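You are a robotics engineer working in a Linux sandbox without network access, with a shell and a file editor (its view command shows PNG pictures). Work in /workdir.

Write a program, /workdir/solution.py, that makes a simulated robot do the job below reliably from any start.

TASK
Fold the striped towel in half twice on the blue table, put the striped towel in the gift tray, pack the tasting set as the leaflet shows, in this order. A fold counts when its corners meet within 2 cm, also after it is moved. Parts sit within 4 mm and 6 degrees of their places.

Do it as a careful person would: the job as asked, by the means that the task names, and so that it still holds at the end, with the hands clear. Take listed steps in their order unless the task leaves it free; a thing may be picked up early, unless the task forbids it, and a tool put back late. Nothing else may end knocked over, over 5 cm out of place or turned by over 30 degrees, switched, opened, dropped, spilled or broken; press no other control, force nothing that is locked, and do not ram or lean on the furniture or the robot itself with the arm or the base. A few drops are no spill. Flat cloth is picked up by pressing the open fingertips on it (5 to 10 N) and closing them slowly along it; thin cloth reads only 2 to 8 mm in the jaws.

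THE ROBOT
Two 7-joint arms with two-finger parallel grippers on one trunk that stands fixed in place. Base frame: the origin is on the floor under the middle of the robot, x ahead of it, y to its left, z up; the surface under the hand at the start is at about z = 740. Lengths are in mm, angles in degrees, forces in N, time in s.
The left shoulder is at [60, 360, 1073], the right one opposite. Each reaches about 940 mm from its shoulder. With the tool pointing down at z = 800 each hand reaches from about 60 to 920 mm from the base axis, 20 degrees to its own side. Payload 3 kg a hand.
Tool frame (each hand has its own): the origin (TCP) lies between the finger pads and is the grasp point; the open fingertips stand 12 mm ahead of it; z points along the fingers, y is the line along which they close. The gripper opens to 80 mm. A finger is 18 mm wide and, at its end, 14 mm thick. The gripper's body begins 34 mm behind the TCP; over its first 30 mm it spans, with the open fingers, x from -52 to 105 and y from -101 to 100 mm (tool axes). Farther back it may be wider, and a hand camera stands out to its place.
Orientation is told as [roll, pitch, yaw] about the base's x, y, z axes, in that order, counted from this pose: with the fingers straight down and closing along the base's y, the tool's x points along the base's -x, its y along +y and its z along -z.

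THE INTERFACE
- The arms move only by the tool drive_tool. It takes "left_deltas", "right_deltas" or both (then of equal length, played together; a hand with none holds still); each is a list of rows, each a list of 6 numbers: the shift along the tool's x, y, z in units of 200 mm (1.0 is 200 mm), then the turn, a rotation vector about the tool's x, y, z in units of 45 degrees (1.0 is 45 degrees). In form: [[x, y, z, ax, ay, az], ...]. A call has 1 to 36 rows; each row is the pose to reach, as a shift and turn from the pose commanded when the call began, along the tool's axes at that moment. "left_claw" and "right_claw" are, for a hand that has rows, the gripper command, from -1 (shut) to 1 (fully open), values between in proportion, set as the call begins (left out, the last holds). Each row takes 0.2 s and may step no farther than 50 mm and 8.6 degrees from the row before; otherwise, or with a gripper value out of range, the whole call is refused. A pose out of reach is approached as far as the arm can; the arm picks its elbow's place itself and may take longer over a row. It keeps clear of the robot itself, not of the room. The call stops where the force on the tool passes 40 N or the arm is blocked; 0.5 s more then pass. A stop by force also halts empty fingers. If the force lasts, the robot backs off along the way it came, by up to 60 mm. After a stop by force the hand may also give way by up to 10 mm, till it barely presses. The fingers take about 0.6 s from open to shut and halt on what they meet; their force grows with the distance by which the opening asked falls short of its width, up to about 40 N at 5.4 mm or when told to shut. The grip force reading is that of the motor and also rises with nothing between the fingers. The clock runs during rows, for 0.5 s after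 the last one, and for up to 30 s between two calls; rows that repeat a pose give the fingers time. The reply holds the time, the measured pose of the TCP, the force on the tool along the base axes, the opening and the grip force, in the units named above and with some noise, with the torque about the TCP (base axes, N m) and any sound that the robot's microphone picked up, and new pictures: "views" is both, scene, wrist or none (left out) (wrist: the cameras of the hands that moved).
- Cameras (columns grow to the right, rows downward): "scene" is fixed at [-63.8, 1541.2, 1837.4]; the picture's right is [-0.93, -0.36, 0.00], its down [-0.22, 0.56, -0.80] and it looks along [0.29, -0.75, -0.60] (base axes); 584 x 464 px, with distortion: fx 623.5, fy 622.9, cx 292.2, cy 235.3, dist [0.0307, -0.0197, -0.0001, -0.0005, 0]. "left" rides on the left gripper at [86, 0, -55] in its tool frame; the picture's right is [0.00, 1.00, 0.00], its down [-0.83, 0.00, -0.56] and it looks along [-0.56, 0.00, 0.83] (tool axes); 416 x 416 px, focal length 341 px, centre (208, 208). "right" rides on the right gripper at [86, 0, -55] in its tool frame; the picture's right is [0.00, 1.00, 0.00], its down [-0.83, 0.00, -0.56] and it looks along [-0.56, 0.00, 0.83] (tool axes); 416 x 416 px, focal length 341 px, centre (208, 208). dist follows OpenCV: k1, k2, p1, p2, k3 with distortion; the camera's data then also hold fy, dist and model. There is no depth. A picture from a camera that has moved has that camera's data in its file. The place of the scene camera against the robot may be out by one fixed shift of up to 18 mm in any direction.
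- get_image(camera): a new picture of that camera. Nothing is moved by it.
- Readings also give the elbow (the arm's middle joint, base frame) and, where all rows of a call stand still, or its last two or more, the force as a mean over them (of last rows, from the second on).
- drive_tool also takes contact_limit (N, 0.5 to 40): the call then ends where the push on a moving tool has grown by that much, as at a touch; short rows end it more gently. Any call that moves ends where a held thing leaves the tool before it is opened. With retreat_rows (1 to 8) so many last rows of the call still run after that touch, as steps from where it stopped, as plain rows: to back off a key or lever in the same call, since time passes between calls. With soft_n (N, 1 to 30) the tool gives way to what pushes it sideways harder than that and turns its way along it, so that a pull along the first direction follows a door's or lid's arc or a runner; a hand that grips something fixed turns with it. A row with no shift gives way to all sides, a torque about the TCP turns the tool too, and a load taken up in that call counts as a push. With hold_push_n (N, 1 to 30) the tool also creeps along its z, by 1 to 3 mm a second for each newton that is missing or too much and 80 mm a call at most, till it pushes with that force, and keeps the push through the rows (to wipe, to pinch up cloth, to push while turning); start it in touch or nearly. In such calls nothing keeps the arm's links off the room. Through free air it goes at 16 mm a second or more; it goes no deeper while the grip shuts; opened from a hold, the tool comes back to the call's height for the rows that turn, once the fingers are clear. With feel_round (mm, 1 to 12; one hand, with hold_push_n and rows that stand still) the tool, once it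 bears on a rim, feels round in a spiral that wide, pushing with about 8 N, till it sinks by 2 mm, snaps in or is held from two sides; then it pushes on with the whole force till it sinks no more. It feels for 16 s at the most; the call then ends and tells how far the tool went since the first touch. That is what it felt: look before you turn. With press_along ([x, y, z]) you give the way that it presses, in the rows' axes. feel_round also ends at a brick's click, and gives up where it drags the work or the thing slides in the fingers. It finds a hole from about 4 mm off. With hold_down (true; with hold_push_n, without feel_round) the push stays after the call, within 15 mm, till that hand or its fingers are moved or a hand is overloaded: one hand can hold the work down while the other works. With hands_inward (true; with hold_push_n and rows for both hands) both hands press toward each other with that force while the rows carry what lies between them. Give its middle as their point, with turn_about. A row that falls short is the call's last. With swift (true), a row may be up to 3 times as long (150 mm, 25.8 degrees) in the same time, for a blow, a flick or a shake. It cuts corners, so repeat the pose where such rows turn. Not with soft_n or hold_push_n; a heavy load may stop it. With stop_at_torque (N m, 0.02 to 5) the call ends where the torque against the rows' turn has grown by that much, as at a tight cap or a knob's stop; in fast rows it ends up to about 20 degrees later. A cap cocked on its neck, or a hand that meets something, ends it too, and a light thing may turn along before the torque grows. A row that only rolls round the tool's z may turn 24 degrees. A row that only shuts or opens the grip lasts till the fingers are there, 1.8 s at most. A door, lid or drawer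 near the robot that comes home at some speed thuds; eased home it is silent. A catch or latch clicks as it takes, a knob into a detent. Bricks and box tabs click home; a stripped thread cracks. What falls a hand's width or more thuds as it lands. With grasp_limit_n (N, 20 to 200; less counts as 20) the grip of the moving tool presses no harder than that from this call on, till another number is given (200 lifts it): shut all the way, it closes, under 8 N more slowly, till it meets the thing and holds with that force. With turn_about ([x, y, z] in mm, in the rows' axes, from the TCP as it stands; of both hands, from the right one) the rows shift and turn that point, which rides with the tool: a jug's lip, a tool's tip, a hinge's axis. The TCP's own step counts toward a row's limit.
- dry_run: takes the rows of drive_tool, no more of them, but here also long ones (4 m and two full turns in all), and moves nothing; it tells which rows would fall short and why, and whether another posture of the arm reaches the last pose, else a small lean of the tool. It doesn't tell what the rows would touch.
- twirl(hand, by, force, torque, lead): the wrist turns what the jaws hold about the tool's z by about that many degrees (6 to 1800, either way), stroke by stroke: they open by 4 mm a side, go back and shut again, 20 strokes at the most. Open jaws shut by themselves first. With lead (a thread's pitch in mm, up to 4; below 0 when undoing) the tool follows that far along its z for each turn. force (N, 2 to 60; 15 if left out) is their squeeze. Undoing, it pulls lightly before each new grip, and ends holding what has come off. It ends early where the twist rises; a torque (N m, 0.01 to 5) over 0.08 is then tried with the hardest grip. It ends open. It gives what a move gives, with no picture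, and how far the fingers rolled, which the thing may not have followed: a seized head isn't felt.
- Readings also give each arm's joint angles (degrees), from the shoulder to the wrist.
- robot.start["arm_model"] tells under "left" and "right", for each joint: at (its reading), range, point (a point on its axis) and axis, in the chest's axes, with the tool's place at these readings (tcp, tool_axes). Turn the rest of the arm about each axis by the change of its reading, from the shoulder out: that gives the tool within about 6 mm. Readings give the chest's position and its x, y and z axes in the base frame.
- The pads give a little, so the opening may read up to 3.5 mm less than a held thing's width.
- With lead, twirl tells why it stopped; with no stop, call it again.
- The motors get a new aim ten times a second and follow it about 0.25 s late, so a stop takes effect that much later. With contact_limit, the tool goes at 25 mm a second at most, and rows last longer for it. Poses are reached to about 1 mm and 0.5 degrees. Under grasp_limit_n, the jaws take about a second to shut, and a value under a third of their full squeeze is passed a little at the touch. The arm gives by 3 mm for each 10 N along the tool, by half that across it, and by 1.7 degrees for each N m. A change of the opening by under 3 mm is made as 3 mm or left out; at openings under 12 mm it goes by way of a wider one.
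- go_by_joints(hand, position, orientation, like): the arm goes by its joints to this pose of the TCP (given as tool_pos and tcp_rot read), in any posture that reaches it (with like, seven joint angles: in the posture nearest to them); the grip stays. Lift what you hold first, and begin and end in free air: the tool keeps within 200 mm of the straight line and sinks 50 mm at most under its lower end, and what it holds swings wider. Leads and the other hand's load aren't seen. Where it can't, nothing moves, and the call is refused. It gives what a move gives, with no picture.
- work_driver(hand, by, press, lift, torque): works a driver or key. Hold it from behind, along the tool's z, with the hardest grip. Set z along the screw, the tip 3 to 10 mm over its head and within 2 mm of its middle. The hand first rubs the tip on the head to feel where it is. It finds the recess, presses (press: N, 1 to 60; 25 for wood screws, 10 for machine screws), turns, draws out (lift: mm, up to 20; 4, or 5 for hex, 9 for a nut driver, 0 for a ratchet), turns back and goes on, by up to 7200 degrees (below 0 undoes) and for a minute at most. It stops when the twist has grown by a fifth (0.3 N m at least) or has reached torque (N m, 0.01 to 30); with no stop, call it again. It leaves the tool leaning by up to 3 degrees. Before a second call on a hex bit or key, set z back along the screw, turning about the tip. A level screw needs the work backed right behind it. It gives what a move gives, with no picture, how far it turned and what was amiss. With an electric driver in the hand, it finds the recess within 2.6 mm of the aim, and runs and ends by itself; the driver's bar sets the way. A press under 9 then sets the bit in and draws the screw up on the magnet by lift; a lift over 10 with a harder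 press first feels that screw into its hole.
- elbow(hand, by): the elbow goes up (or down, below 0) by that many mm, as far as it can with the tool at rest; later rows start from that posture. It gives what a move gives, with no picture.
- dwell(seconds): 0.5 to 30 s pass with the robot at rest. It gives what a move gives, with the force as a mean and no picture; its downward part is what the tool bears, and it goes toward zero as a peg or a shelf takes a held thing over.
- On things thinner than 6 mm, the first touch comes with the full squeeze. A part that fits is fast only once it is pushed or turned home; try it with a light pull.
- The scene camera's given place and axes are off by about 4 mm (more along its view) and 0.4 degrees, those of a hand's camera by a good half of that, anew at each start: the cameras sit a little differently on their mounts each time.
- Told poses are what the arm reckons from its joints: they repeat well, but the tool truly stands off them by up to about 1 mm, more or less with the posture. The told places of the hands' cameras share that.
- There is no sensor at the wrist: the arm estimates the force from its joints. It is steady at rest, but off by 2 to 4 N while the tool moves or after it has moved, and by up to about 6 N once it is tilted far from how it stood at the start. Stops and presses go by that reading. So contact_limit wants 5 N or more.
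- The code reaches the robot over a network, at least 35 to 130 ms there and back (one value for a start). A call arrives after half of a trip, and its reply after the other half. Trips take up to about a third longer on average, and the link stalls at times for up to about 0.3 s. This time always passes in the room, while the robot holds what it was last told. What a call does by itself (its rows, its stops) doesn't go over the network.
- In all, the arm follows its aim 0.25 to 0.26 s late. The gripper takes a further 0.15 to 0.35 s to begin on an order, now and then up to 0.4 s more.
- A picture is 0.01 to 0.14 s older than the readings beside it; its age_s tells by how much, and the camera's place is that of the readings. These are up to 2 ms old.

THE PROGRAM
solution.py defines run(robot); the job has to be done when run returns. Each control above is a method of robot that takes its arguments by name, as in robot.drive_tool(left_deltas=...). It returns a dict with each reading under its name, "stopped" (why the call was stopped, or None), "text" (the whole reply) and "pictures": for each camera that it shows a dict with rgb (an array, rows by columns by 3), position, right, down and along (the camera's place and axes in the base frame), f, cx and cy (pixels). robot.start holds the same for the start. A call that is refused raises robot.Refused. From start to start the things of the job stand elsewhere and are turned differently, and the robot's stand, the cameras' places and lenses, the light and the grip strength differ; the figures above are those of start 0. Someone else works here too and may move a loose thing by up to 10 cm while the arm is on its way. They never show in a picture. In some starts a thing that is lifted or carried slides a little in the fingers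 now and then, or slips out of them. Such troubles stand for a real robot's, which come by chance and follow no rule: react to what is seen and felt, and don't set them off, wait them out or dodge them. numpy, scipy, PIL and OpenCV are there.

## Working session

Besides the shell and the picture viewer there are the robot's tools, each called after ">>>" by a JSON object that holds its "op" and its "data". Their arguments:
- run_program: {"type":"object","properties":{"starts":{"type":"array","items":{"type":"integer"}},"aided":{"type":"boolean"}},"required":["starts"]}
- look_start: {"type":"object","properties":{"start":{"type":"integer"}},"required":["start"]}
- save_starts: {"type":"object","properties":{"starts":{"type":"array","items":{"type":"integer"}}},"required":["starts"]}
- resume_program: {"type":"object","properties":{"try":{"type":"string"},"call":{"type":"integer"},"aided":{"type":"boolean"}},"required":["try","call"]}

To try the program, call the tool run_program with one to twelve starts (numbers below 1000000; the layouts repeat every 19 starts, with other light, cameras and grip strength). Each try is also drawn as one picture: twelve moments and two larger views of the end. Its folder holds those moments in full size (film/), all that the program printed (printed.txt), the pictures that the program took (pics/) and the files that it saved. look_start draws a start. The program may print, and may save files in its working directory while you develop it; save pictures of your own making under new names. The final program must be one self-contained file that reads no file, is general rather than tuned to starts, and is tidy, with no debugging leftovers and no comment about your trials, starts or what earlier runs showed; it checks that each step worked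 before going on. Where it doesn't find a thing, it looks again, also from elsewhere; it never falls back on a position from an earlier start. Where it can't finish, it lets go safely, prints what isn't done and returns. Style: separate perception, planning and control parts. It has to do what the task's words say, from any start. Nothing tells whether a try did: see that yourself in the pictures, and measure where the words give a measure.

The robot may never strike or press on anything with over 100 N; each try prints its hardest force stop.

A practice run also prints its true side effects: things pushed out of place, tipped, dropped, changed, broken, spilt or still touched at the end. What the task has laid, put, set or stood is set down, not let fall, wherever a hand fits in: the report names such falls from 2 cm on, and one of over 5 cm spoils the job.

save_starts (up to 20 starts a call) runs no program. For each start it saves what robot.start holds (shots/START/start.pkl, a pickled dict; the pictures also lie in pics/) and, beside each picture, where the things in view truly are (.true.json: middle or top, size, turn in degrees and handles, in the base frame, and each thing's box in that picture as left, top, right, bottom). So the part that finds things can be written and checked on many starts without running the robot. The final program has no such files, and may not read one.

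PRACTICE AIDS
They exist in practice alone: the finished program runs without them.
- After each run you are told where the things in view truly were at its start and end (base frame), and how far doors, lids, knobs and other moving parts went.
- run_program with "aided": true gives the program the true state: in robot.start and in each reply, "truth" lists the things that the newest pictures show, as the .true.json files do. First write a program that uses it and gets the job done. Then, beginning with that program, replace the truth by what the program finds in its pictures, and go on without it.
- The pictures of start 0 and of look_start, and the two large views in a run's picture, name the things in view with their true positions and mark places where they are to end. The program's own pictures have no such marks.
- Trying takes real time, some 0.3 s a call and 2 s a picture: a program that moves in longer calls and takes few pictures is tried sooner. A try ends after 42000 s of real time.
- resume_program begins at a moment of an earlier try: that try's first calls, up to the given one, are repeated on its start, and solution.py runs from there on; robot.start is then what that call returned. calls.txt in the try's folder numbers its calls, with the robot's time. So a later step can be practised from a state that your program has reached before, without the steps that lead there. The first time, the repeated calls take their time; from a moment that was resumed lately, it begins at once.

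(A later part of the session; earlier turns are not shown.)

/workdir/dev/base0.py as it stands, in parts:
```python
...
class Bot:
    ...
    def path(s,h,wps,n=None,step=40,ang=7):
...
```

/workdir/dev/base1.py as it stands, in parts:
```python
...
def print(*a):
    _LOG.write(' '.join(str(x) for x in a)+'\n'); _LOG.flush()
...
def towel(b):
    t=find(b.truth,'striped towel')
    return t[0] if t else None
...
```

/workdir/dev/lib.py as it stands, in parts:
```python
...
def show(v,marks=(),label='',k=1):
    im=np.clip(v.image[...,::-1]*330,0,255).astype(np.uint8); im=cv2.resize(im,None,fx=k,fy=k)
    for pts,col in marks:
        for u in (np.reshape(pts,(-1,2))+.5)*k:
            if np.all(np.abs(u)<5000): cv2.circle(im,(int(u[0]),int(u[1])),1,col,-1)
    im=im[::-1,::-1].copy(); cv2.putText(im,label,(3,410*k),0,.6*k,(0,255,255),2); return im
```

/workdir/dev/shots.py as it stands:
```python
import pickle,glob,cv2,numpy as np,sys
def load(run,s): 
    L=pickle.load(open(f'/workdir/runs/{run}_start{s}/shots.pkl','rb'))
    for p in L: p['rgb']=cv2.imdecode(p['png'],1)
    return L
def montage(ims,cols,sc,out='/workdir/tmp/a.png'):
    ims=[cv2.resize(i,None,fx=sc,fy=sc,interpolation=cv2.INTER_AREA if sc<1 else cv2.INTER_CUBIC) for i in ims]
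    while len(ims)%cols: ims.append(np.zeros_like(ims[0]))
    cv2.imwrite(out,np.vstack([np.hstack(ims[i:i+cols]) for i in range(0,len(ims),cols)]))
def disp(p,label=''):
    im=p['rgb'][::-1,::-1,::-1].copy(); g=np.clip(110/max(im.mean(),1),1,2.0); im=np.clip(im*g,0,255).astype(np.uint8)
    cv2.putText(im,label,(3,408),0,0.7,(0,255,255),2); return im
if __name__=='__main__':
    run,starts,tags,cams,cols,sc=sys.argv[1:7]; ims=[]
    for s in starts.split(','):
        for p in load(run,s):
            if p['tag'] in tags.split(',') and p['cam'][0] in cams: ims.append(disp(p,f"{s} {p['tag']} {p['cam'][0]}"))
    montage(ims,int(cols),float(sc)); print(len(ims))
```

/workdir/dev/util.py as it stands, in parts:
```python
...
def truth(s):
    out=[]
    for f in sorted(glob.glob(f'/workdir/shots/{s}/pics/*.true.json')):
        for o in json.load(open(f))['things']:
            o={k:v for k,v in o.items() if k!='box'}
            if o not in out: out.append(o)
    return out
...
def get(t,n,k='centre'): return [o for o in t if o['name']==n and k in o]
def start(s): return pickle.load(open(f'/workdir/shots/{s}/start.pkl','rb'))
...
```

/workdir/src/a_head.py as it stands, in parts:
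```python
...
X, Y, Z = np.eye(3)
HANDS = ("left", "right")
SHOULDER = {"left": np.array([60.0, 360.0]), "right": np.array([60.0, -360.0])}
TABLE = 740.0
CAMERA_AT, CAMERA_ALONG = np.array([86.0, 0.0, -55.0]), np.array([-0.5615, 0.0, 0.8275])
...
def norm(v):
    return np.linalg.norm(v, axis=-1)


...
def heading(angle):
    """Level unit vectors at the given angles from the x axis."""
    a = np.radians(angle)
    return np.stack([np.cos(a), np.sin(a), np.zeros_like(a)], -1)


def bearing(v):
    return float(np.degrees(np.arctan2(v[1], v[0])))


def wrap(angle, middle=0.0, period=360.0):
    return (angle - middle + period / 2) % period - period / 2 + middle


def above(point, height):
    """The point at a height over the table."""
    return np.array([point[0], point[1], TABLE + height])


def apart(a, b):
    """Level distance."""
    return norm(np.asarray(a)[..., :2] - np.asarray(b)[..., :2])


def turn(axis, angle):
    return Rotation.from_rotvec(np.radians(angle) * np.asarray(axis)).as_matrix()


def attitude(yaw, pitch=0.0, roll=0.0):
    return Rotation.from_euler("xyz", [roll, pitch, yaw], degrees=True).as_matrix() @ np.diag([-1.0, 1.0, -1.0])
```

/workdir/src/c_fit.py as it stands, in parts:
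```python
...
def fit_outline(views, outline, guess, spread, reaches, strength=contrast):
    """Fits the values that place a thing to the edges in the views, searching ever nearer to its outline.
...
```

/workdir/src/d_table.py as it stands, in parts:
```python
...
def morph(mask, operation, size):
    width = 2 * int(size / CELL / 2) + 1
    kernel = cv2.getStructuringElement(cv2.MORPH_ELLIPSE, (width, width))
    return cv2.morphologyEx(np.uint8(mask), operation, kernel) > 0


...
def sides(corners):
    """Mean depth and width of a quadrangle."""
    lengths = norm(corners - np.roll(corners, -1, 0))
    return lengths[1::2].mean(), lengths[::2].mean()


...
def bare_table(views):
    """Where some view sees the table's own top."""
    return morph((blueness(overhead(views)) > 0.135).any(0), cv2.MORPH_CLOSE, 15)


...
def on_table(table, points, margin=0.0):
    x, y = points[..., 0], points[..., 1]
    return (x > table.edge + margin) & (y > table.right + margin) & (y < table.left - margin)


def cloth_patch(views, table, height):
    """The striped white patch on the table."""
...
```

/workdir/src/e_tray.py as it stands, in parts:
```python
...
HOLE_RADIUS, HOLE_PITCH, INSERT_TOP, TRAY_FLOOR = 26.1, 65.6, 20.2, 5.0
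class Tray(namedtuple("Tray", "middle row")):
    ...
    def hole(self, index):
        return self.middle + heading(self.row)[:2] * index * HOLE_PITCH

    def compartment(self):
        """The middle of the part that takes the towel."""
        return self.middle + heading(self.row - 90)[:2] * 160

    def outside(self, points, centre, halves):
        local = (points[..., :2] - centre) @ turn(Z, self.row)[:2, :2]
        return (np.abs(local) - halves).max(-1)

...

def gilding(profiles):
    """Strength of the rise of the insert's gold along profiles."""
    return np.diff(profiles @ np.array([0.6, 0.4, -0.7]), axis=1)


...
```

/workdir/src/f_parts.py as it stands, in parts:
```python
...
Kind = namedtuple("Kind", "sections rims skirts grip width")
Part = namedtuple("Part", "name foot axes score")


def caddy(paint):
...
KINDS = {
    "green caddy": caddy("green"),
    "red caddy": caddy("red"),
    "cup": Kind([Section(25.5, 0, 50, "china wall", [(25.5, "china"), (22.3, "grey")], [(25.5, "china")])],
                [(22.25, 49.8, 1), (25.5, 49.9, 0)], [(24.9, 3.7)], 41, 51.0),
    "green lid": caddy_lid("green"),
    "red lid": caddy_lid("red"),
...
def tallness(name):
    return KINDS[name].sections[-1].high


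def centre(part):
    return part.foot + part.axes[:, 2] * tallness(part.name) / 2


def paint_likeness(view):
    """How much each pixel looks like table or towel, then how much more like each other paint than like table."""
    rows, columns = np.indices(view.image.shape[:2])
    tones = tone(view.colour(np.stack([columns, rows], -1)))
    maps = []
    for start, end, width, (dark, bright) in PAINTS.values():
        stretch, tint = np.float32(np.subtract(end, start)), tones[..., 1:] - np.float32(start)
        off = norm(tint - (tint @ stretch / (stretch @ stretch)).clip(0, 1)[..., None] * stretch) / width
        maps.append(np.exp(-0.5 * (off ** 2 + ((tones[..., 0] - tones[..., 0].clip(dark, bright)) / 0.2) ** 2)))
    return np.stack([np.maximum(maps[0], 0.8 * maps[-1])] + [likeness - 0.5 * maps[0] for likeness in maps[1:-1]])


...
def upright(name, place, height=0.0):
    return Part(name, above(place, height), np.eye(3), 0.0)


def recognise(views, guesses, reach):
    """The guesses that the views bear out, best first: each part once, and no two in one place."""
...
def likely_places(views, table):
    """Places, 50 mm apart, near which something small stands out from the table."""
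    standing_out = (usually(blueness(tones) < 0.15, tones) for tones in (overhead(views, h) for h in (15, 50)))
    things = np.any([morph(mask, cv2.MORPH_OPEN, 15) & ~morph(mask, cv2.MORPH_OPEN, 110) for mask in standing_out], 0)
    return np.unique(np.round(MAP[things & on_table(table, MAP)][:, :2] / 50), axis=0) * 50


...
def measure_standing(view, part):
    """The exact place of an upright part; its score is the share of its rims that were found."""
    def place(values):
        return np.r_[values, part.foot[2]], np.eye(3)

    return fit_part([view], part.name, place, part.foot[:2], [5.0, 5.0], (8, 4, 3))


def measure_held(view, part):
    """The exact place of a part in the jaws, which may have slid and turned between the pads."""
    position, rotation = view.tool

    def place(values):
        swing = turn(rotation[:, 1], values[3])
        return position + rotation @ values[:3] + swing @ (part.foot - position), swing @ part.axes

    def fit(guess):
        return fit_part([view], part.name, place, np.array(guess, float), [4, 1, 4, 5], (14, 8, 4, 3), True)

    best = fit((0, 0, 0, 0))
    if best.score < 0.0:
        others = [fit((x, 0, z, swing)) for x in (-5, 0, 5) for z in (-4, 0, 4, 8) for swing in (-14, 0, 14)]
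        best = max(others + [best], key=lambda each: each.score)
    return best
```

View /workdir/tmp/a.png

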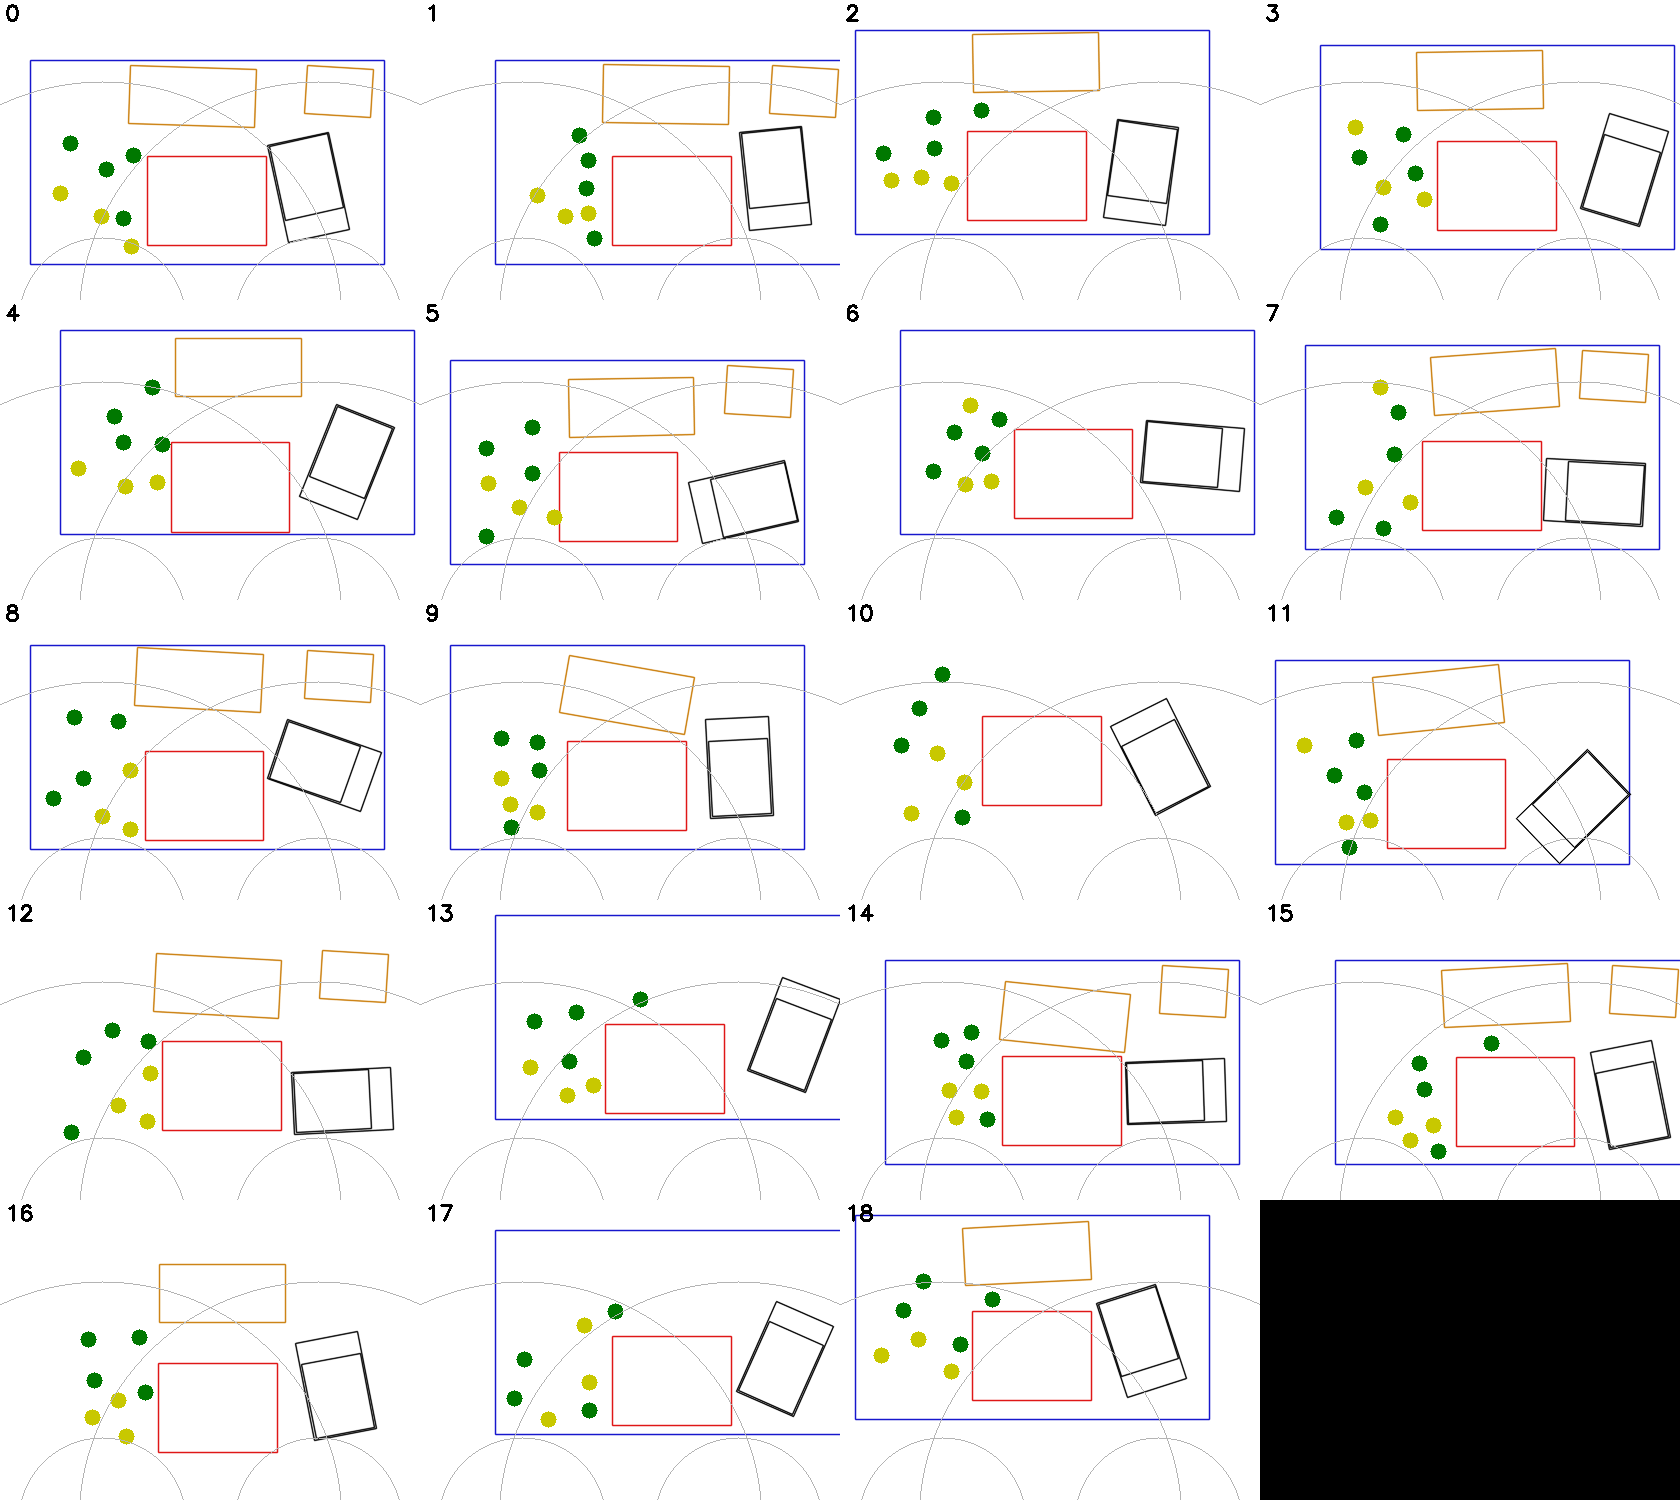

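```bash
cd /workdir; python3 - <<'E'
exec(open('/workdir/dev/lib.py').read())
best=[]
for s in [int(os.path.basename(d)) for d in glob.glob('shots/*')]:
    t=truth(s); l=get(t,'leaflet')
    if not l: continue
    l=l[0]; st=start(s)
    for c in ('left','right'):
        p=st['pictures'][c]; u=heading(l['yaw']); n=heading(l['yaw']+90); C=np.array(l['centre']); 
        a,b=np.meshgrid(np.linspace(-210,210,630),np.linspace(1,0,420))
        P=np.r_[C[:2],740]+u*a[...,None]+(-n*96*(1-b[...,None])+Z*265*b[...,None])
        L=(P-p['position'])@np.column_stack([p['right'],p['down'],p['along']]); px=L[...,:2]/L[...,2:]*p['f']+208
        cov=((px>0)&(px<416)).all(-1).mean()
        best.append((cov/np.mean(L[...,2])**0.3,s,c,cv2.remap(p['rgb'],px.astype('f4'),None,cv2.INTER_CUBIC)[...,::-1]))
best.sort(key=lambda x:-x[0]); print([(round(b[0],2),b[1],b[2]) for b in best[:4]])
montage([np.clip(b[3]*(150/b[3][b[3]>0].mean()),0,255).astype('u1') for b in best[:4]],2,1)
E
sed -n 1,200p runs/020_start0/log.txt | cut -c1-260 | head -24
```

```text
[(np.float64(0.1), 76, 'left'), (np.float64(0.1), 38, 'left'), (np.float64(0.1), 114, 'left'), (np.float64(0.09), 15, 'left')]
start 0 0
cal 102 True
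cal 12 True
cal -68 True
cupL left (10, 0) gap 49.3 {'name': 'tasting cup', 'centre': [650.0, 463.0, 855.0], 'size': [51.0, 51.0, 50.0], 'yaw': -124.0, 'tilt': 0, 'foot_top_z': [830.0, 880.0]}
STOPPED stopped in row 2 (left hand): the force on the tool changed by as much as was asked; the c [[440.2, 30.1, 781.7]]
  set z 41.7 [440.2  30.1] F [-1.4, 0.6, -0.1] gap 49.3 | left joints allow a turn about the tool's z of: [260.0, -160.0] stopped in row 2 (left hand): the force on the tool changed by as much as was asked; the commanded pose now lies on the row's line, as far
staged {'name': 'tasting cup', 'centre': [440.0, 30.0, 766.0], 'size': [51.0, 51.0, 50.0], 'yaw': -170.0, 'tilt': 0, 'foot_top_z': [741.0, 791.0]}
cupR right (46, 0) gap 50.5 {'name': 'tasting cup', 'centre': [441.0, 29.0, 856.0], 'size': [51.0, 51.0, 50.0], 'yaw': -170.0, 'tilt': 0, 'foot_top_z': [831.0, 881.0]}
 over [385.0, -355.0, 791.0] [ 383.7 -354.   760. ] (102, 0)
STOPPED stopped in row 5 (right hand): the force on the tool changed by as much as was asked; the  [[384.4, -354.3, 796.3]]
  touch (47) z 56.3 [ 384.4 -354.3] F [-1.1, 1.6, -0.2] gap 50.5 | right joints allow a turn about the tool's z of: [270.0, -160.0] stopped in row 5 (right hand): the force on the tool changed by as much as was asked; the commanded pose now lies on the row's l
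  feel z 41.9 [ 384.3 -349.3] F [0.2, 0.0, 7.4] gap 50.2 | right joints allow a turn about the tool's z of: [270.0, -150.0] the right tool went since the first touch: [-0.1, 4.6, -4.8]
 DONE [385.0, -350.0, 770.0] 0 [745.0, 795.0] [ 383.7 -354.   760. ]
cadAL left (-2, 0) gap 49.9 {'name': 'tea caddy', 'centre': [565.0, 344.0, 861.0], 'size': [50.0, 50.0, 64.0], 'yaw': -120.0, 'tilt': 0, 'foot_top_z': [829.0, 893.0]}
STOPPED stopped in row 2 (left hand): the force on the tool changed by as much as was asked; the c [[440.7, 30.0, 793.0]]
  set z 53.0 [440.7  30. ] F [-1.1, 0.7, 1.7] gap 49.9 | left joints allow a turn about the tool's z of: [260.0, -160.0] stopped in row 2 (left hand): the force on the tool changed by as much as was asked; the commanded pose now lies on the row's line, as far 
staged {'name': 'tea caddy', 'centre': [440.0, 30.0, 773.0], 'size': [50.0, 50.0, 64.0], 'yaw': -152.0, 'tilt': 0, 'foot_top_z': [741.0, 805.0]}
cadAR right (46, 0) gap 48.7 {'name': 'tea caddy', 'centre': [441.0, 30.0, 862.0], 'size': [50.0, 50.0, 64.0], 'yaw': -152.0, 'tilt': 0, 'foot_top_z': [830.0, 894.0]}
 over [397.0, -417.0, 799.0] [ 397.2 -417.6  760. ] (102, 0)
STOPPED stopped in row 7 (right hand): the force on the tool changed by as much as was asked; the  [[397.6, -417.9, 796.5]]
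  touch (57) z 56.5 [ 397.6 -417.9] F [0.4, -0.7, 0.5] gap 48.7 | right joints allow a turn about the tool's z of: [280.0, -150.0] stopped in row 7 (right hand): the force on the tool changed by as much as was asked; the commanded pose now lies on the row's li
  feel z 56.4 [ 397.8 -417.9] F [-1.7, -1.0, 9.6] gap 48.7 | right joints allow a turn about the tool's z of: [280.0, -150.0]
 DONE [398.0, -418.0, 777.0] 0 [745.0, 809.0] [ 397.2 -417.6  760. ]
```

View /workdir/tmp/a.png

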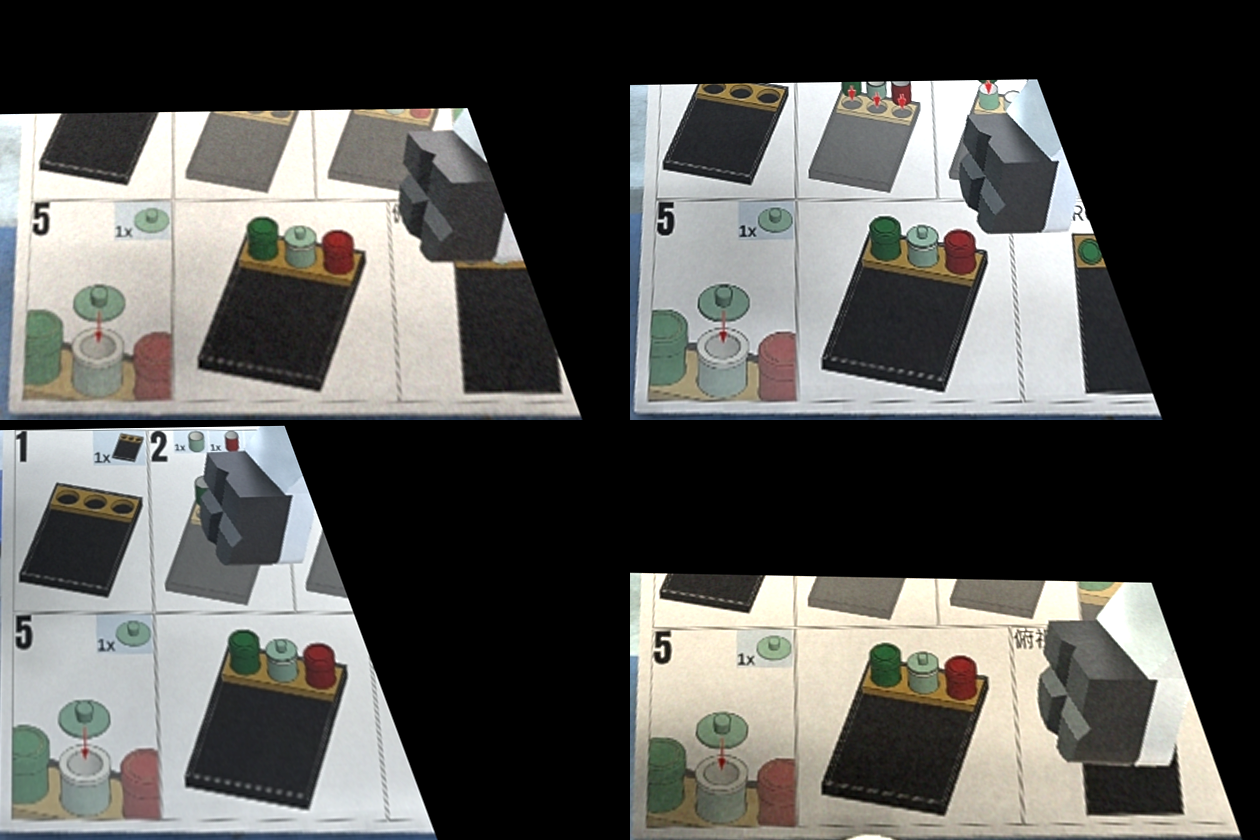

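```bash
cd /workdir; python3 - <<'E'
import re
s=open('src/a_head.py').read()
s=s.replace('''HANDS = ("left", "right")
''','''HANDS = ("left", "right")
OTHER, SIDE = {"left": "right", "right": "left"}, {"left": 1, "right": -1}
''')
open('src/a_head.py','w').write(s)
s=open('src/f_parts.py').read()
s=s.replace('best.score < 0.0','best.score < 0.55')
open('src/f_parts.py','w').write(s)
E
cat > src/g_scene.py <<'E'


# ---------------------------------------------------------------- the scene as a whole

# In packing order, as the leaflet shows: the hole, the part it sits on, its foot's height as it enters and when home.
Seat = namedtuple("Seat", "hole base entry home")
SEATS = {
    "cup": Seat(0, None, INSERT_TOP, TRAY_FLOOR),
    "green caddy": Seat(-1, None, INSERT_TOP, TRAY_FLOOR),
    "red caddy": Seat(1, None, INSERT_TOP, TRAY_FLOOR),
    "green lid": Seat(-1, "green caddy", 69.0, 54.0),
    "red lid": Seat(1, "red caddy", 69.0, 54.0),
    "infuser": Seat(0, "cup", 55.0, 21.0),
    "cup lid": Seat(0, "infuser", 61.0, 54.0),
}


class Scene:
    """What is known of the table and of the things on it."""

    def __init__(self, views, table, tray, towel):
        self.table, self.tray, self.towel = table, tray, towel
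        self.loose, self.packed = {}, {}
        known = bare_table(views) | tray.covers(MAP, 15) | self.on_towel(MAP, 15) | ~on_table(table, MAP)
        clutter = morph(~known, cv2.MORPH_OPEN, 80)
        outside, inside = (cv2.distanceTransform(np.uint8(mask), cv2.DIST_L2, 5) for mask in (~clutter, clutter))
        self.clutter = CELL * (outside - inside)

    def from_clutter(self, points):
        """The distance from the big things that are no part of the job."""
        cells = np.int32((points[..., :2] - MAP_CORNER) / CELL).clip(0, np.subtract(MAP.shape[:2], 1))
        return self.clutter[cells[..., 0], cells[..., 1]]

    def on_towel(self, points, margin):
        low, high = self.towel.min(0) - margin, self.towel.max(0) + margin
        return ((points[..., :2] > low) & (points[..., :2] < high)).all(-1)

    def parts(self, but_at=None):
        """All parts, or all but those at a place."""
        parts = [*self.loose.values(), *self.packed.values()]
        return [part for part in parts if but_at is None or apart(centre(part), but_at) > 20]

    def find_parts(self, views):
        """The loose parts that the views show."""
        places = [place for place in likely_places(views, self.table)
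                  if self.from_clutter(place) > 0 and not self.tray.covers(place, 10)]
        guesses = [upright(name, place) for name in KINDS if name not in self.packed for place in places]
        return {name: part for name, part in recognise(views, guesses, 25).items() if self.from_clutter(part.foot) > 15}


def measure_seat(view, scene, name):
    """The exact place of the hole or of the part that a part goes into, and the share of its rims found."""
    seat = SEATS[name]
    if seat.base:
        base = measure_standing(view, scene.packed[seat.base])
        return Fit(base.foot[:2], base.score)
    return fit_outline([view], hole_outline, scene.tray.hole(seat.hole), [5.0, 5.0], (12, 6, 3), gilding)


def share_in_tray(views, table, tray):
    """How much of the towel's top lies within the tray's compartment."""
    patch = cloth_patch(views, table, 15)
    return 0.0 if patch is None else tray.contains(MAP[patch], 8).mean()
E
cat > src/h_plan.py <<'E'


# ======================================================================================
# Planning
# ======================================================================================

# ---------------------------------------------------------------- poses, reach and room

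CLUTTER_HEIGHT, TRAY_HEIGHT, PART_RADIUS = 280.0, 24.0, 27.0
FEASIBLE = 40.0  # the highest cost of a pose that can still be taken


def shifted(pose, shift):
    return pose[0] + shift, pose[1]


def backed(pose, distance):
    """The pose drawn back along the fingers."""
    return shifted(pose, -distance * pose[1][:, 2])


def look_pose(target, distance, yaw, pitch):
    """The pose from which the hand's camera has a point in the middle of its picture."""
    rotation = attitude(yaw, pitch)
    return target - rotation @ (CAMERA_AT + distance * CAMERA_ALONG), rotation


def wrist_angles(hand, pose):
    """The tool's twist from the line to its shoulder, its pitch and its roll."""
    roll, pitch, yaw = Rotation.from_matrix(pose[1] @ attitude(0)).as_euler("xyz", degrees=True)
    return np.array([wrap(yaw - bearing(pose[0][:2] - SHOULDER[hand]), 45), pitch, roll])


def strain(hand, pose):
    """How far a pose lies outside the arm's easy reach."""
    wrist = backed(pose, 212)[0]
    radius = apart(wrist, SHOULDER[hand])
    stretch = max(325 - radius, np.hypot(radius - 88, wrist[2] - 1073) - 690, 0)
    return stretch + 2 * max(abs(wrist_angles(hand, pose)[0] - 45) - 150, 0)


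def lattice(xs, ys, z):
    return np.stack(np.meshgrid(xs, ys, [z]), -1).reshape(-1, 3)


def hand_points(opening):
    """Points on the underside of the hand's body, camera and fingers, in the tool's axes."""
    across = opening / 2 + np.array([0, 14, 26])
    return np.concatenate([lattice(np.linspace(-52, 52, 5), np.linspace(-101, 101, 9), -34),
                           lattice([80, 105], [-25, 0, 25], -40),
                           lattice([-11, 11], [-across[2], across[2]], -15),
                           lattice([-9, 9], np.r_[-across[:2], across[:2]], 12)])


def placed(points, pose):
    return pose[0] + points @ pose[1].T


def obstacles(scene, points, but_at=None):
    """For each thing on the table: the level distances of points from it, and the height of its top."""
    things = [(scene.from_clutter(points) + 10, TABLE + CLUTTER_HEIGHT), (scene.tray.outside(points), TABLE + TRAY_HEIGHT)]
    return things + [(apart(points, centre(part)) - PART_RADIUS, top(part)) for part in scene.parts(but_at)]


def cost(scene, hand, poses, opening, but_at=None):
    """How near the worst of some poses comes to the end of the arm's reach and to other things."""
    def of(pose):
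        points = placed(hand_points(opening), pose)
        gaps = [np.maximum(distances, points[:, 2] - height).min() for distances, height in obstacles(scene, points, but_at)]
        return (strain(hand, pose) ** 2 + ((20 - np.array(gaps)).clip(0) ** 2).sum()) / 10

    return max(map(of, poses))


def route(scene, hand, start, goal, points, lowest):
    """Poses that carry the points from start to goal, round the shoulder and the clutter and low over the rest."""
    first, last = wrist_angles(hand, start), wrist_angles(hand, goal)
    inmost = min(350, apart(start[0], SHOULDER[hand]), apart(goal[0], SHOULDER[hand]))

    def level(bulge, early, late):
        pieces = max((apart(start[0], goal[0]) + bulge) / 35, np.abs(last - first).max() / 6.5 / (late - early))
        for t in np.linspace(0, 1, int(pieces) + 2):
            position = (1 - t) * start[0] + t * goal[0] - X * bulge * np.sin(np.pi * t)
            outward = position[:2] - SHOULDER[hand]
            position[:2] = SHOULDER[hand] + outward * max(1, inmost / norm(outward))
            twist, pitch, roll = first + (last - first) * np.clip((t - early) / (late - early), 0, 1)
            yield position, attitude(bearing(outward) + twist, pitch, roll)

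    def effort(poses):
        swept = np.array([placed(points, pose) for pose in poses])
        gaps = np.maximum(scene.from_clutter(swept), swept[..., 2] - TABLE - CLUTTER_HEIGHT).min(1)
        return len(poses) + ((35 - gaps).clip(0) ** 2).sum() / 50

    def rise(pose):
        under = placed(points, pose)
        floor = np.max([np.where(distances < 15, height, TABLE) for distances, height in obstacles(scene, under)[1:]], 0)
        return max((floor + 14 - under[:, 2]).max(), TABLE + lowest - pose[0][2])

    poses = min((list(level(bulge, *spell)) for bulge in (0, 70, 140) for spell in ((0, 1), (0, 0.5), (0.5, 1))), key=effort)
    needed = np.array([pose[0][2] + rise(pose) for pose in poses])
    needed[[0, -1]] = np.maximum(needed[[0, -1]], (start[0][2], goal[0][2]))
    slope = max(22, abs(goal[0][2] - start[0][2]) / len(poses))
    steps = np.abs(np.subtract.outer(np.arange(len(poses)), np.arange(len(poses))))
    heights = (needed - slope * (steps - 1).clip(0)).max(1)
    return [(np.r_[position[:2], height], rotation) for (position, rotation), height in zip(poses, heights)] + [goal]


def rest_pose(hand, aside, height=260.0):
    """A relaxed pose, some way out to the hand's own side."""
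    place = np.array([400.0, SIDE[hand] * max(aside, 400.0)])
    return above(place, height), attitude(bearing(place - SHOULDER[hand]))


def survey_poses(table, towel_y):
    """Pairs of poses from which the table is seen from different sides."""
    return [{hand: look_pose(above((table.edge + ahead, towel_y + SIDE[hand] * aside), 0), 560, SIDE[hand] * yaw, 8)
             for hand in HANDS} for ahead, aside, yaw in ((390, 400, 45), (260, 300, -45))]


def close_poses(place):
    """A pair of poses from which the towel is seen from both sides."""
    return {hand: look_pose(above(place + (30, SIDE[hand] * 115), 0), 420, -SIDE[hand] * 20, 12) for hand in HANDS}


# ---------------------------------------------------------------- handling the parts

Option = namedtuple("Option", "cost hand yaw pitch")
LEANS = (0, -12, 12, -24, 24, 35)
HOVER = 80.0  # the tool's height over a part from which that is measured


def opening_for(name):
    return max(KINDS[name].width + 14, 40)


def grip_pose(name, foot, option):
    """The pose in which the jaws hold an upright part."""
    return foot + Z * (KINDS[name].grip + 9 * abs(np.sin(np.radians(option.pitch)))), attitude(option.yaw, option.pitch)


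def hover_pose(name, foot, option, height=HOVER):
    return backed(grip_pose(name, foot, option), tallness(name) - KINDS[name].grip + height)


def aim_pose(name, place, option):
    """The pose from which both a part in the jaws and its seat are in view."""
    pose = grip_pose(name, above(place, SEATS[name].entry + 62), option)
    return shifted(pose, -36 * pose[1][:, 0])


def best_option(scene, hand, name, foot, pitches, poses):
    """The best way to hold a part whose foot is at a place, if the hand also has to take some further poses."""
    def rated(twist, pitch):
        option = Option(0, hand, bearing(foot[:2] - SHOULDER[hand]) + twist, pitch)
        crowding = cost(scene, hand, [grip_pose(name, foot, option), *poses(option)], opening_for(name), foot)
        return option._replace(cost=crowding + 0.4 * abs(pitch) + 0.02 * abs(twist - 20))

    return min(rated(twist, pitch) for twist in range(-100, 200, 10) for pitch in pitches)


def table_option(scene, hand, name, foot, pitches=LEANS):
    """The best way to take a part off the table or to set it down there."""
    return best_option(scene, hand, name, foot, pitches, lambda option: [hover_pose(name, foot, option)])


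def seat_option(scene, hand, name):
    """The best way to put a part in its seat, with the fingers across the row of holes."""
    def poses(option):
        return [aim_pose(name, place, option), shifted(grip_pose(name, above(place, seat.home), option), Z * 70)]

    def rated(yaw, pitch):
        option = Option(0, hand, yaw, pitch)
        crowding = cost(scene, hand, [grip_pose(name, above(place, seat.home), option), *poses(option)], opening_for(name), place)
        return option._replace(cost=crowding + abs(pitch) + 0.1 * abs(wrap(yaw - scene.tray.row, 0, 180))
                               + 0.02 * abs(wrist_angles(hand, poses(option)[0])[0] - 20))

    seat = SEATS[name]
    place = scene.tray.hole(seat.hole)
    return min(rated(scene.tray.row + about + off, pitch) for about in (0, 180) for off in range(-30, 31, 10) for pitch in LEANS[:3])


def free_spot(scene, name, near, hands, limit):
    """A place for a part, near another, that the hands reach and whose y lies within limits; and what it lacks."""
    table, places = scene.table, MAP[::6, ::6].reshape(-1, 3)
    x, y = places[:, 0], places[:, 1]
    lacks = [table.edge + 70 - x, table.right + 60 - y, y - table.left + 60, limit[0] - y, y - limit[1],
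             140 - scene.from_clutter(places), 110 - scene.tray.outside(places)]
    lacks += [np.abs(apart(places, SHOULDER[hand]) - 540) - 180 for hand in hands]
    lacks += [110 - apart(places, centre(part)) for part in scene.parts() if part.name != name]
    lack = np.clip(lacks, 0, None).sum(0)
    best = np.argmin(apart(places, near) + 20 * lack)
    return places[best], lack[best]


def in_tool(part, pose):
    return part._replace(foot=(part.foot - pose[0]) @ pose[1], axes=pose[1].T @ part.axes)


def in_base(part, pose):
    return part._replace(foot=placed(part.foot, pose), axes=pose[1] @ part.axes)


def setting_pose(held, pose, foot):
    """The pose, turned as little as may be from another, that stands the part in the jaws upright on a point."""
    tilt = np.cross(pose[1] @ held.axes[:, 2], Z)
    rotation = Rotation.from_rotvec(tilt / np.sinc(np.arcsin(norm(tilt)) / np.pi)).as_matrix() @ pose[1]
    return foot - rotation @ held.foot, rotation


# ---------------------------------------------------------------- folding the towel

STRIP_WIDTH, PACKAGE_DEPTH = TOWEL_WIDTH / 2, TOWEL_DEPTH / 2
PINCH_INSET, STRIP_SETBACK, OVERHANG = 8.0, 35.0, 18.0
PAGE_YAW = {"left": -90.0, "right": 90.0}


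def strip_middle(towel):
    """The y at which the towel is folded: near where it lies, and where both hands get at the table's edge."""
    return float(np.clip(towel[:, 1].mean() - 10, -25, 30))


def folding_limit(scene):
    """The x and y up to which folding needs the table clear."""
    far, left = scene.towel.max(0)
    return np.array([max(scene.table.edge + 440, far + 100), max(strip_middle(scene.towel) + 215, left + 35)])


def first_fold(scene):
    """Both hands pinch the middle line, lift the towel till its halves hang together, and lay it down sideways.

    Gives for each hand the pinch, the path that hangs the towel and the path that lays it.
    """
    near, far = scene.towel[:2].mean(0), scene.towel[2:].mean(0)
    yaw = bearing(far - near)
    inward, left = heading(yaw) * PINCH_INSET, heading(yaw + 90) * 1.5
    pinches = {"right": above(near, 0) + inward + left, "left": above(far, 0) - inward + left}
    landing = above((scene.table.edge + STRIP_SETBACK + PINCH_INSET, strip_middle(scene.towel) - STRIP_WIDTH / 2), 0)
    ends = {"right": landing, "left": landing + X * apart(*pinches.values())}

    def awkwardness(lean):
        poses = [(pinches["left"] + Z * 12, attitude(yaw, lean)), (ends["left"] + Z * 19, attitude(0, lean))]
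        return cost(scene, "left", poses, 42) + abs(lean)

    lean = min(range(0, -24, -4), key=awkwardness)
    leans = {"left": lean, "right": lean if strain("right", (landing, attitude(0, lean))) == 0 else 0}
    plan, width = {}, STRIP_WIDTH
    for hand in HANDS:
        pinch = (pinches[hand], attitude(yaw, leans[hand]))
        path = [(ends[hand] + (0, back, height), attitude(0, leans[hand])) for back, height in
                ((width + 67, width + 25), (width + 52, width + 8), (width - 30, width - 14), (52, 72), (18, 35), (0, 19))]
        plan[hand] = pinch, [shifted(pinch, Z * 72), shifted(pinch, Z * (width + 27)), path[0]], path[1:]
    return plan


def page_pose(hand, x, y, height, lean):
    """A pose with the jaws closing along x, their tips leaning forward."""
    return above((x, y), height), turn(Y, -lean) @ attitude(PAGE_YAW[hand])


def fingertip_pose(hand, x, y, height, lean, opening):
    """The page pose that brings the lower fingertip to a place."""
    position, rotation = page_pose(hand, x, y, height, lean)
    return position + turn(Y, -lean) @ (opening / 2, 0, 12), rotation


def second_fold(table, strip):
    """Both hands scoop up the end that overhangs the table's edge and turn it over like a page.

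    Gives for each hand the fingertip's path, the poses in which the jaws close to each opening, and the page's path.
    """
    edge, far = table.edge, strip[2:, 0].mean()
    crease, drift = far - PACKAGE_DEPTH, strip[3, 1] - strip[0, 1] + 5
    plan = {}
    for hand, y in (("left", strip[0, 1] - 22), ("right", strip[0, 1] - 171)):
        scoop = [fingertip_pose(hand, edge + x, y, height, lean, 80) for x, height, lean in
                 ((-26, 100, 18), (-26, 25, 18), (-20, -18, 18), (-8, -18, 18), (0, 0, 26), (6, 14, 32))]
        closing = {opening: fingertip_pose(hand, edge + x, y, height, 32, opening) for opening, x, height in
                   ((50, 10, 22), (24, 13, 28), (0, 15, 32))}
        page = [page_pose(hand, x, y + share * drift, height, lean) for x, share, height, lean in
                ((edge + 40, 0.3, 80, 20), (crease - 30, 0.6, 135, 8), (crease + 20, 1, 150, 0),
                 (crease + 72, 1, 120, -13), (far - 36, 1, 70, -22), (far - 10, 1, 28, -22))]
        plan[hand] = scoop, closing, page
    return plan


def trail(start, facing, controls):
    """A pinch pulled along a cubic curve: its places, the way the towel then points, and how slantwise it is pulled."""
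    t = np.linspace(0, 1, 41)[:, None]
    places = (1 - t) ** 3 * start + 3 * t * (1 - t) * ((1 - t) * controls[0] + t * controls[1]) + t ** 3 * controls[2]
    facings, slants = [facing], []
    for step in np.diff(places, axis=0):
        slants.append(np.radians(wrap(bearing(step) - facings[-1])))
        facings.append(facings[-1] + np.degrees(slants[-1] - 2 * np.arctan(np.tan(slants[-1] / 2) * np.exp(-norm(step) / 130))))
    return places[1:], np.array(facings[1:]), np.array(slants)


def drag_to_tray(scene, package):
    """The right hand pinches the closed corner and draws the folded towel, which trails it, into the compartment.

    Gives the pinch and the path.
    """
    start, facing, edge = package[1] + (22, 16), -127.0, scene.table.edge
    final = wrap(scene.tray.row + facing, -90, 180)
    end = scene.tray.compartment() + 95 * heading(final)[:2]

    def badness(values):
        places, facings, slants = trail(start, facing, [values[:2], values[2:], end])
        lengths, radii = apart(places, np.vstack([start, places[:-1]])), apart(places, SHOULDER["right"])
        x, middle = places[:, 0], places[:, 0] - 100 * heading(facings)[:, 0]
        excess = [315 - radii, radii - 780, edge + 40 - x, edge + 100 - middle,
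                  x - max(end[0], edge + 340), middle - max(end[0] + 100, edge + 310)]
        return (facings[-1] - final) ** 2 + lengths @ (0.02 + 0.1 * slants ** 4) + (np.clip(excess, 0, None) ** 2).mean(1).sum()

    guesses = [np.r_[start + 100 * heading(outset)[:2], end - 150 * heading(final)[:2]] for outset in (facing, -60)]
    fits = [minimize(badness, guess, method="Nelder-Mead", options={"maxfev": 400, "xatol": 2, "fatol": 0.2}) for guess in guesses]
    values = min(fits, key=lambda fit: fit.fun).x
    places, facings, _ = trail(start, facing, [values[:2], values[2:], end])
    gone = np.cumsum(apart(places, np.vstack([start, places[:-1]])))
    left = gone[-1] - gone
    heights, leans = np.minimum(np.minimum(25 + 0.8 * gone, 70), 40 + 0.5 * left), 12 * (1 - left / 150).clip(0)
    path = [(above(place, height), attitude(angle + 180, lean)) for place, height, angle, lean in zip(places, heights, facings, leans)]
    return (above(start, 3), attitude(facing + 180)), path[1::2] + [shifted(path[-1], -Z * 16)]
E
python3 - <<'E'
s=open('/workdir/src/e_tray.py').read()
old=s[s.index('    def outside(self'):s.index('def gilding')]
new='''    def beyond(self, points, middle, halves):
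        local = (points[..., :2] - middle) @ turn(Z, self.row)[:2, :2]
        return (np.abs(local) - halves).max(-1)

    def outside(self, points):
        """How far points lie outside the tray."""
        return self.beyond(points, self.middle + heading(self.row - 90)[:2] * 126, (104, 165))

    def covers(self, points, margin):
        return self.outside(points) < margin

    def contains(self, points, margin):
        """Whether points lie in the compartment."""
        return self.beyond(points, self.compartment(), (99, 126)) < margin


'''
s=s.replace(old,new); open('/workdir/src/e_tray.py','w').write(s)
s=open('/workdir/src/f_parts.py').read()
s=s.replace('''def paint_likeness(view):''','''def top(part):
    """The z of a part's highest point."""
    upward = abs(part.axes[2, 2])
    return centre(part)[2] + upward * tallness(part.name) / 2 + np.sqrt(max(1 - upward ** 2, 0)) * PART_RADIUS


def paint_likeness(view):''')
s=s.replace('''Part = namedtuple("Part", "name foot axes score")
''','''Part = namedtuple("Part", "name foot axes score")
PART_RADIUS = 27.0
''')
open('/workdir/src/f_parts.py','w').write(s)
s=open('/workdir/src/h_plan.py').read()
s=s.replace('CLUTTER_HEIGHT, TRAY_HEIGHT, PART_RADIUS = 280.0, 24.0, 27.0','CLUTTER_HEIGHT, TRAY_HEIGHT = 280.0, 24.0')
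open('/workdir/src/h_plan.py','w').write(s)
E
```

```text
(no output)
```

```bash
cd /workdir; for s in 0 16 11 13 10 9; do echo == $s; grep -E "^  (touch|top|press)|PRESSED" runs/020_start$s/log.txt | cut -c1-95 | sed -n 4,14p; done | cut -c1-80 | head -48; grep -h -m2 STOPPED runs/020_start0/log.txt; grep -h "left the tool" runs/020_start*/calls.txt runs/020_start*/log.txt | cut -c1-300 | head -3; head -5 runs/020_start0/calls.txt | cut -c1-250
```

```text
== 0
  top z 97.6 [ 398.4 -418. ] F [4.7, -0.7, 7.3] gap 24.1 | right joints allow a 
  press z 96.4 [ 400.3 -416.8] F [-0.2, -1.9, 31.1] gap 21.2 | right joints allo
 PRESSED [396.0, -417.0, 812.0] 17 [796.0, 829.0]
  touch (68) z 59.8 [ 370.5 -290.3] F [0.5, 0.4, 0.4] gap 0.0 | right joints all
  top z 69.6 [ 370.2 -289.5] F [-1.5, 0.2, 1.6] gap 20.3 | right joints allow a 
  press z 31.0 [ 369.5 -289.2] F [2.3, -1.8, 29.3] gap 20.3 | right joints allow
 PRESSED [387.0, -442.0, 792.0] 68 [762.0, 822.0]
  touch (63) z 106.9 [ 384.7 -354.4] F [0.7, 0.7, -0.1] gap 53.1 | right joints 
  touch (75) z 84.7 [ 383.9 -354. ] F [-0.8, -0.3, 1.0] gap 16.5 | right joints 
== 16
  touch (68) z 70.1 [ 620.1 -332.3] F [1.7, -1.0, 0.2] gap 53.0 | right joints a
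  top z 85.6 [ 619.8 -332.9] F [2.0, -0.7, 0.6] gap 20.1 | right joints allow a 
  press z 83.7 [ 620.  -333.2] F [-5.5, -1.8, 30.6] gap 20.1 | right joints allo
 PRESSED [623.0, -329.0, 803.0] 0 [794.0, 812.0]
  touch (68) z 70.7 [ 645.  -459.4] F [3.7, -0.6, 0.7] gap 52.4 | right joints a
  top z 85.1 [ 644.1 -460.1] F [2.4, -0.4, -1.5] gap 20.4 | right joints allow a
  press z 83.8 [ 645.9 -460.6] F [-1.7, 0.8, 29.5] gap 20.6 | right joints allow
 PRESSED [648.0, -460.0, 803.0] 0 [794.0, 812.0]
  touch (63) z 65.5 [ 632.1 -396.3] F [1.3, 0.4, -0.1] gap 53.2 | right joints a
  touch (75) z 77.9 [ 632.  -396.4] F [2.7, -0.5, 0.6] gap 16.3 | right joints a
== 11
== 13
  touch (68) z 89.2 [ 819.8 -531.3] F [0.1, -0.1, 0.3] gap 52.9 | right joints a
  top z 82.4 [ 820.1 -531.5] F [1.1, 0.2, 0.1] gap 19.9 | right joints allow a t
  press z 79.9 [ 821.8 -531.1] F [-3.0, 0.5, 30.8] gap 20.4 | right joints allow
 PRESSED [750.0, -514.0, 754.0] 180 [745.0, 763.0]
  touch (68) z 138.5 [ 789.6 -610.3] F [1.2, -0.1, 0.1] gap 53.2 | right hand ou
  top z 145.1 [ 785.9 -616.2] F [1.0, 1.0, -0.4] gap 20.2 | right hand out of re
  press z 94.3 [ 787.1 -614.8] F [0.2, 0.3, 14.8] gap 20.2 | right hand out of r
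 PRESSED [792.0, -613.0, 809.0] 21 [787.0, 831.0]
  touch (63) z 106.8 [ 797.3 -592.2] F [1.3, 0.6, -0.3] gap 51.8 | right joints 
  touch (75) z 83.7 [ 796.5 -592.5] F [0.9, 1.1, -0.6] gap 16.2 | right joints a
== 10
  touch (68) z 83.8 [ 690.6 -255.5] F [-1.3, 0.1, 0.8] gap 52.9 | right joints a
  top z 99.1 [ 689.9 -255. ] F [-1.5, -1.0, 2.1] gap 20.2 | right joints allow a
  press z 92.5 [ 691.8 -254.6] F [-4.7, -1.0, 26.8] gap 20.5 | right joints allo
 PRESSED [706.0, -248.0, 818.0] 180 [809.0, 827.0]
  touch (68) z 83.3 [ 748.6 -369.8] F [-1.3, 0.4, -0.3] gap 52.6 | right joints 
  top z 84.3 [ 748.8 -370. ] F [-0.7, 0.2, 1.1] gap 20.2 | right joints allow a 
  press z 83.7 [ 750.2 -371.1] F [-7.1, 0.9, 29.1] gap 20.5 | right joints allow
 PRESSED [750.0, -369.0, 803.0] 0 [794.0, 812.0]
  touch (75) z 71.3 [ 718.9 -313.4] F [-1.3, -0.3, 0.7] gap 16.6 | right joints 
== 9
  touch (68) z 84.4 [ 694.3 -294.4] F [-0.4, 0.0, 0.3] gap 52.8 | right joints a
  top z 98.4 [ 693.8 -293.8] F [-3.3, -0.9, 3.6] gap 21.1 | right joints allow a
  press z 97.3 [ 694.7 -292.7] F [-12.6, -2.0, 29.4] gap 21.4 | right joints all
 PRESSED [703.0, -291.0, 812.0] 27 [788.0, 835.0]
STOPPED stopped in row 2 (left hand): the force on the tool changed by as much as was asked; the c [[440.2, 30.1, 781.7]]
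STOPPED stopped in row 5 (right hand): the force on the tool changed by as much as was asked; the  [[384.4, -354.3, 796.3]]
STOPPED stopped in row 5 (left hand): the held thing left the tool; the commanded pose is now the  [[596.3, 207.5, 846.3]]
STOPPED stopped in row 7 (right hand): the held thing left the tool; the commanded pose is now the [[472.4, -135.1, 899.7]]
STOPPED stopped in row 3 (left hand): the held thing left the tool; the commanded pose is now the  [[515.8, 470.9, 851.9]]
1 1.8 s drive_tool
2 4.1 s drive_tool
3 4.2 s dry_run
4 7.8 s drive_tool
5 7.8 s dry_run
```

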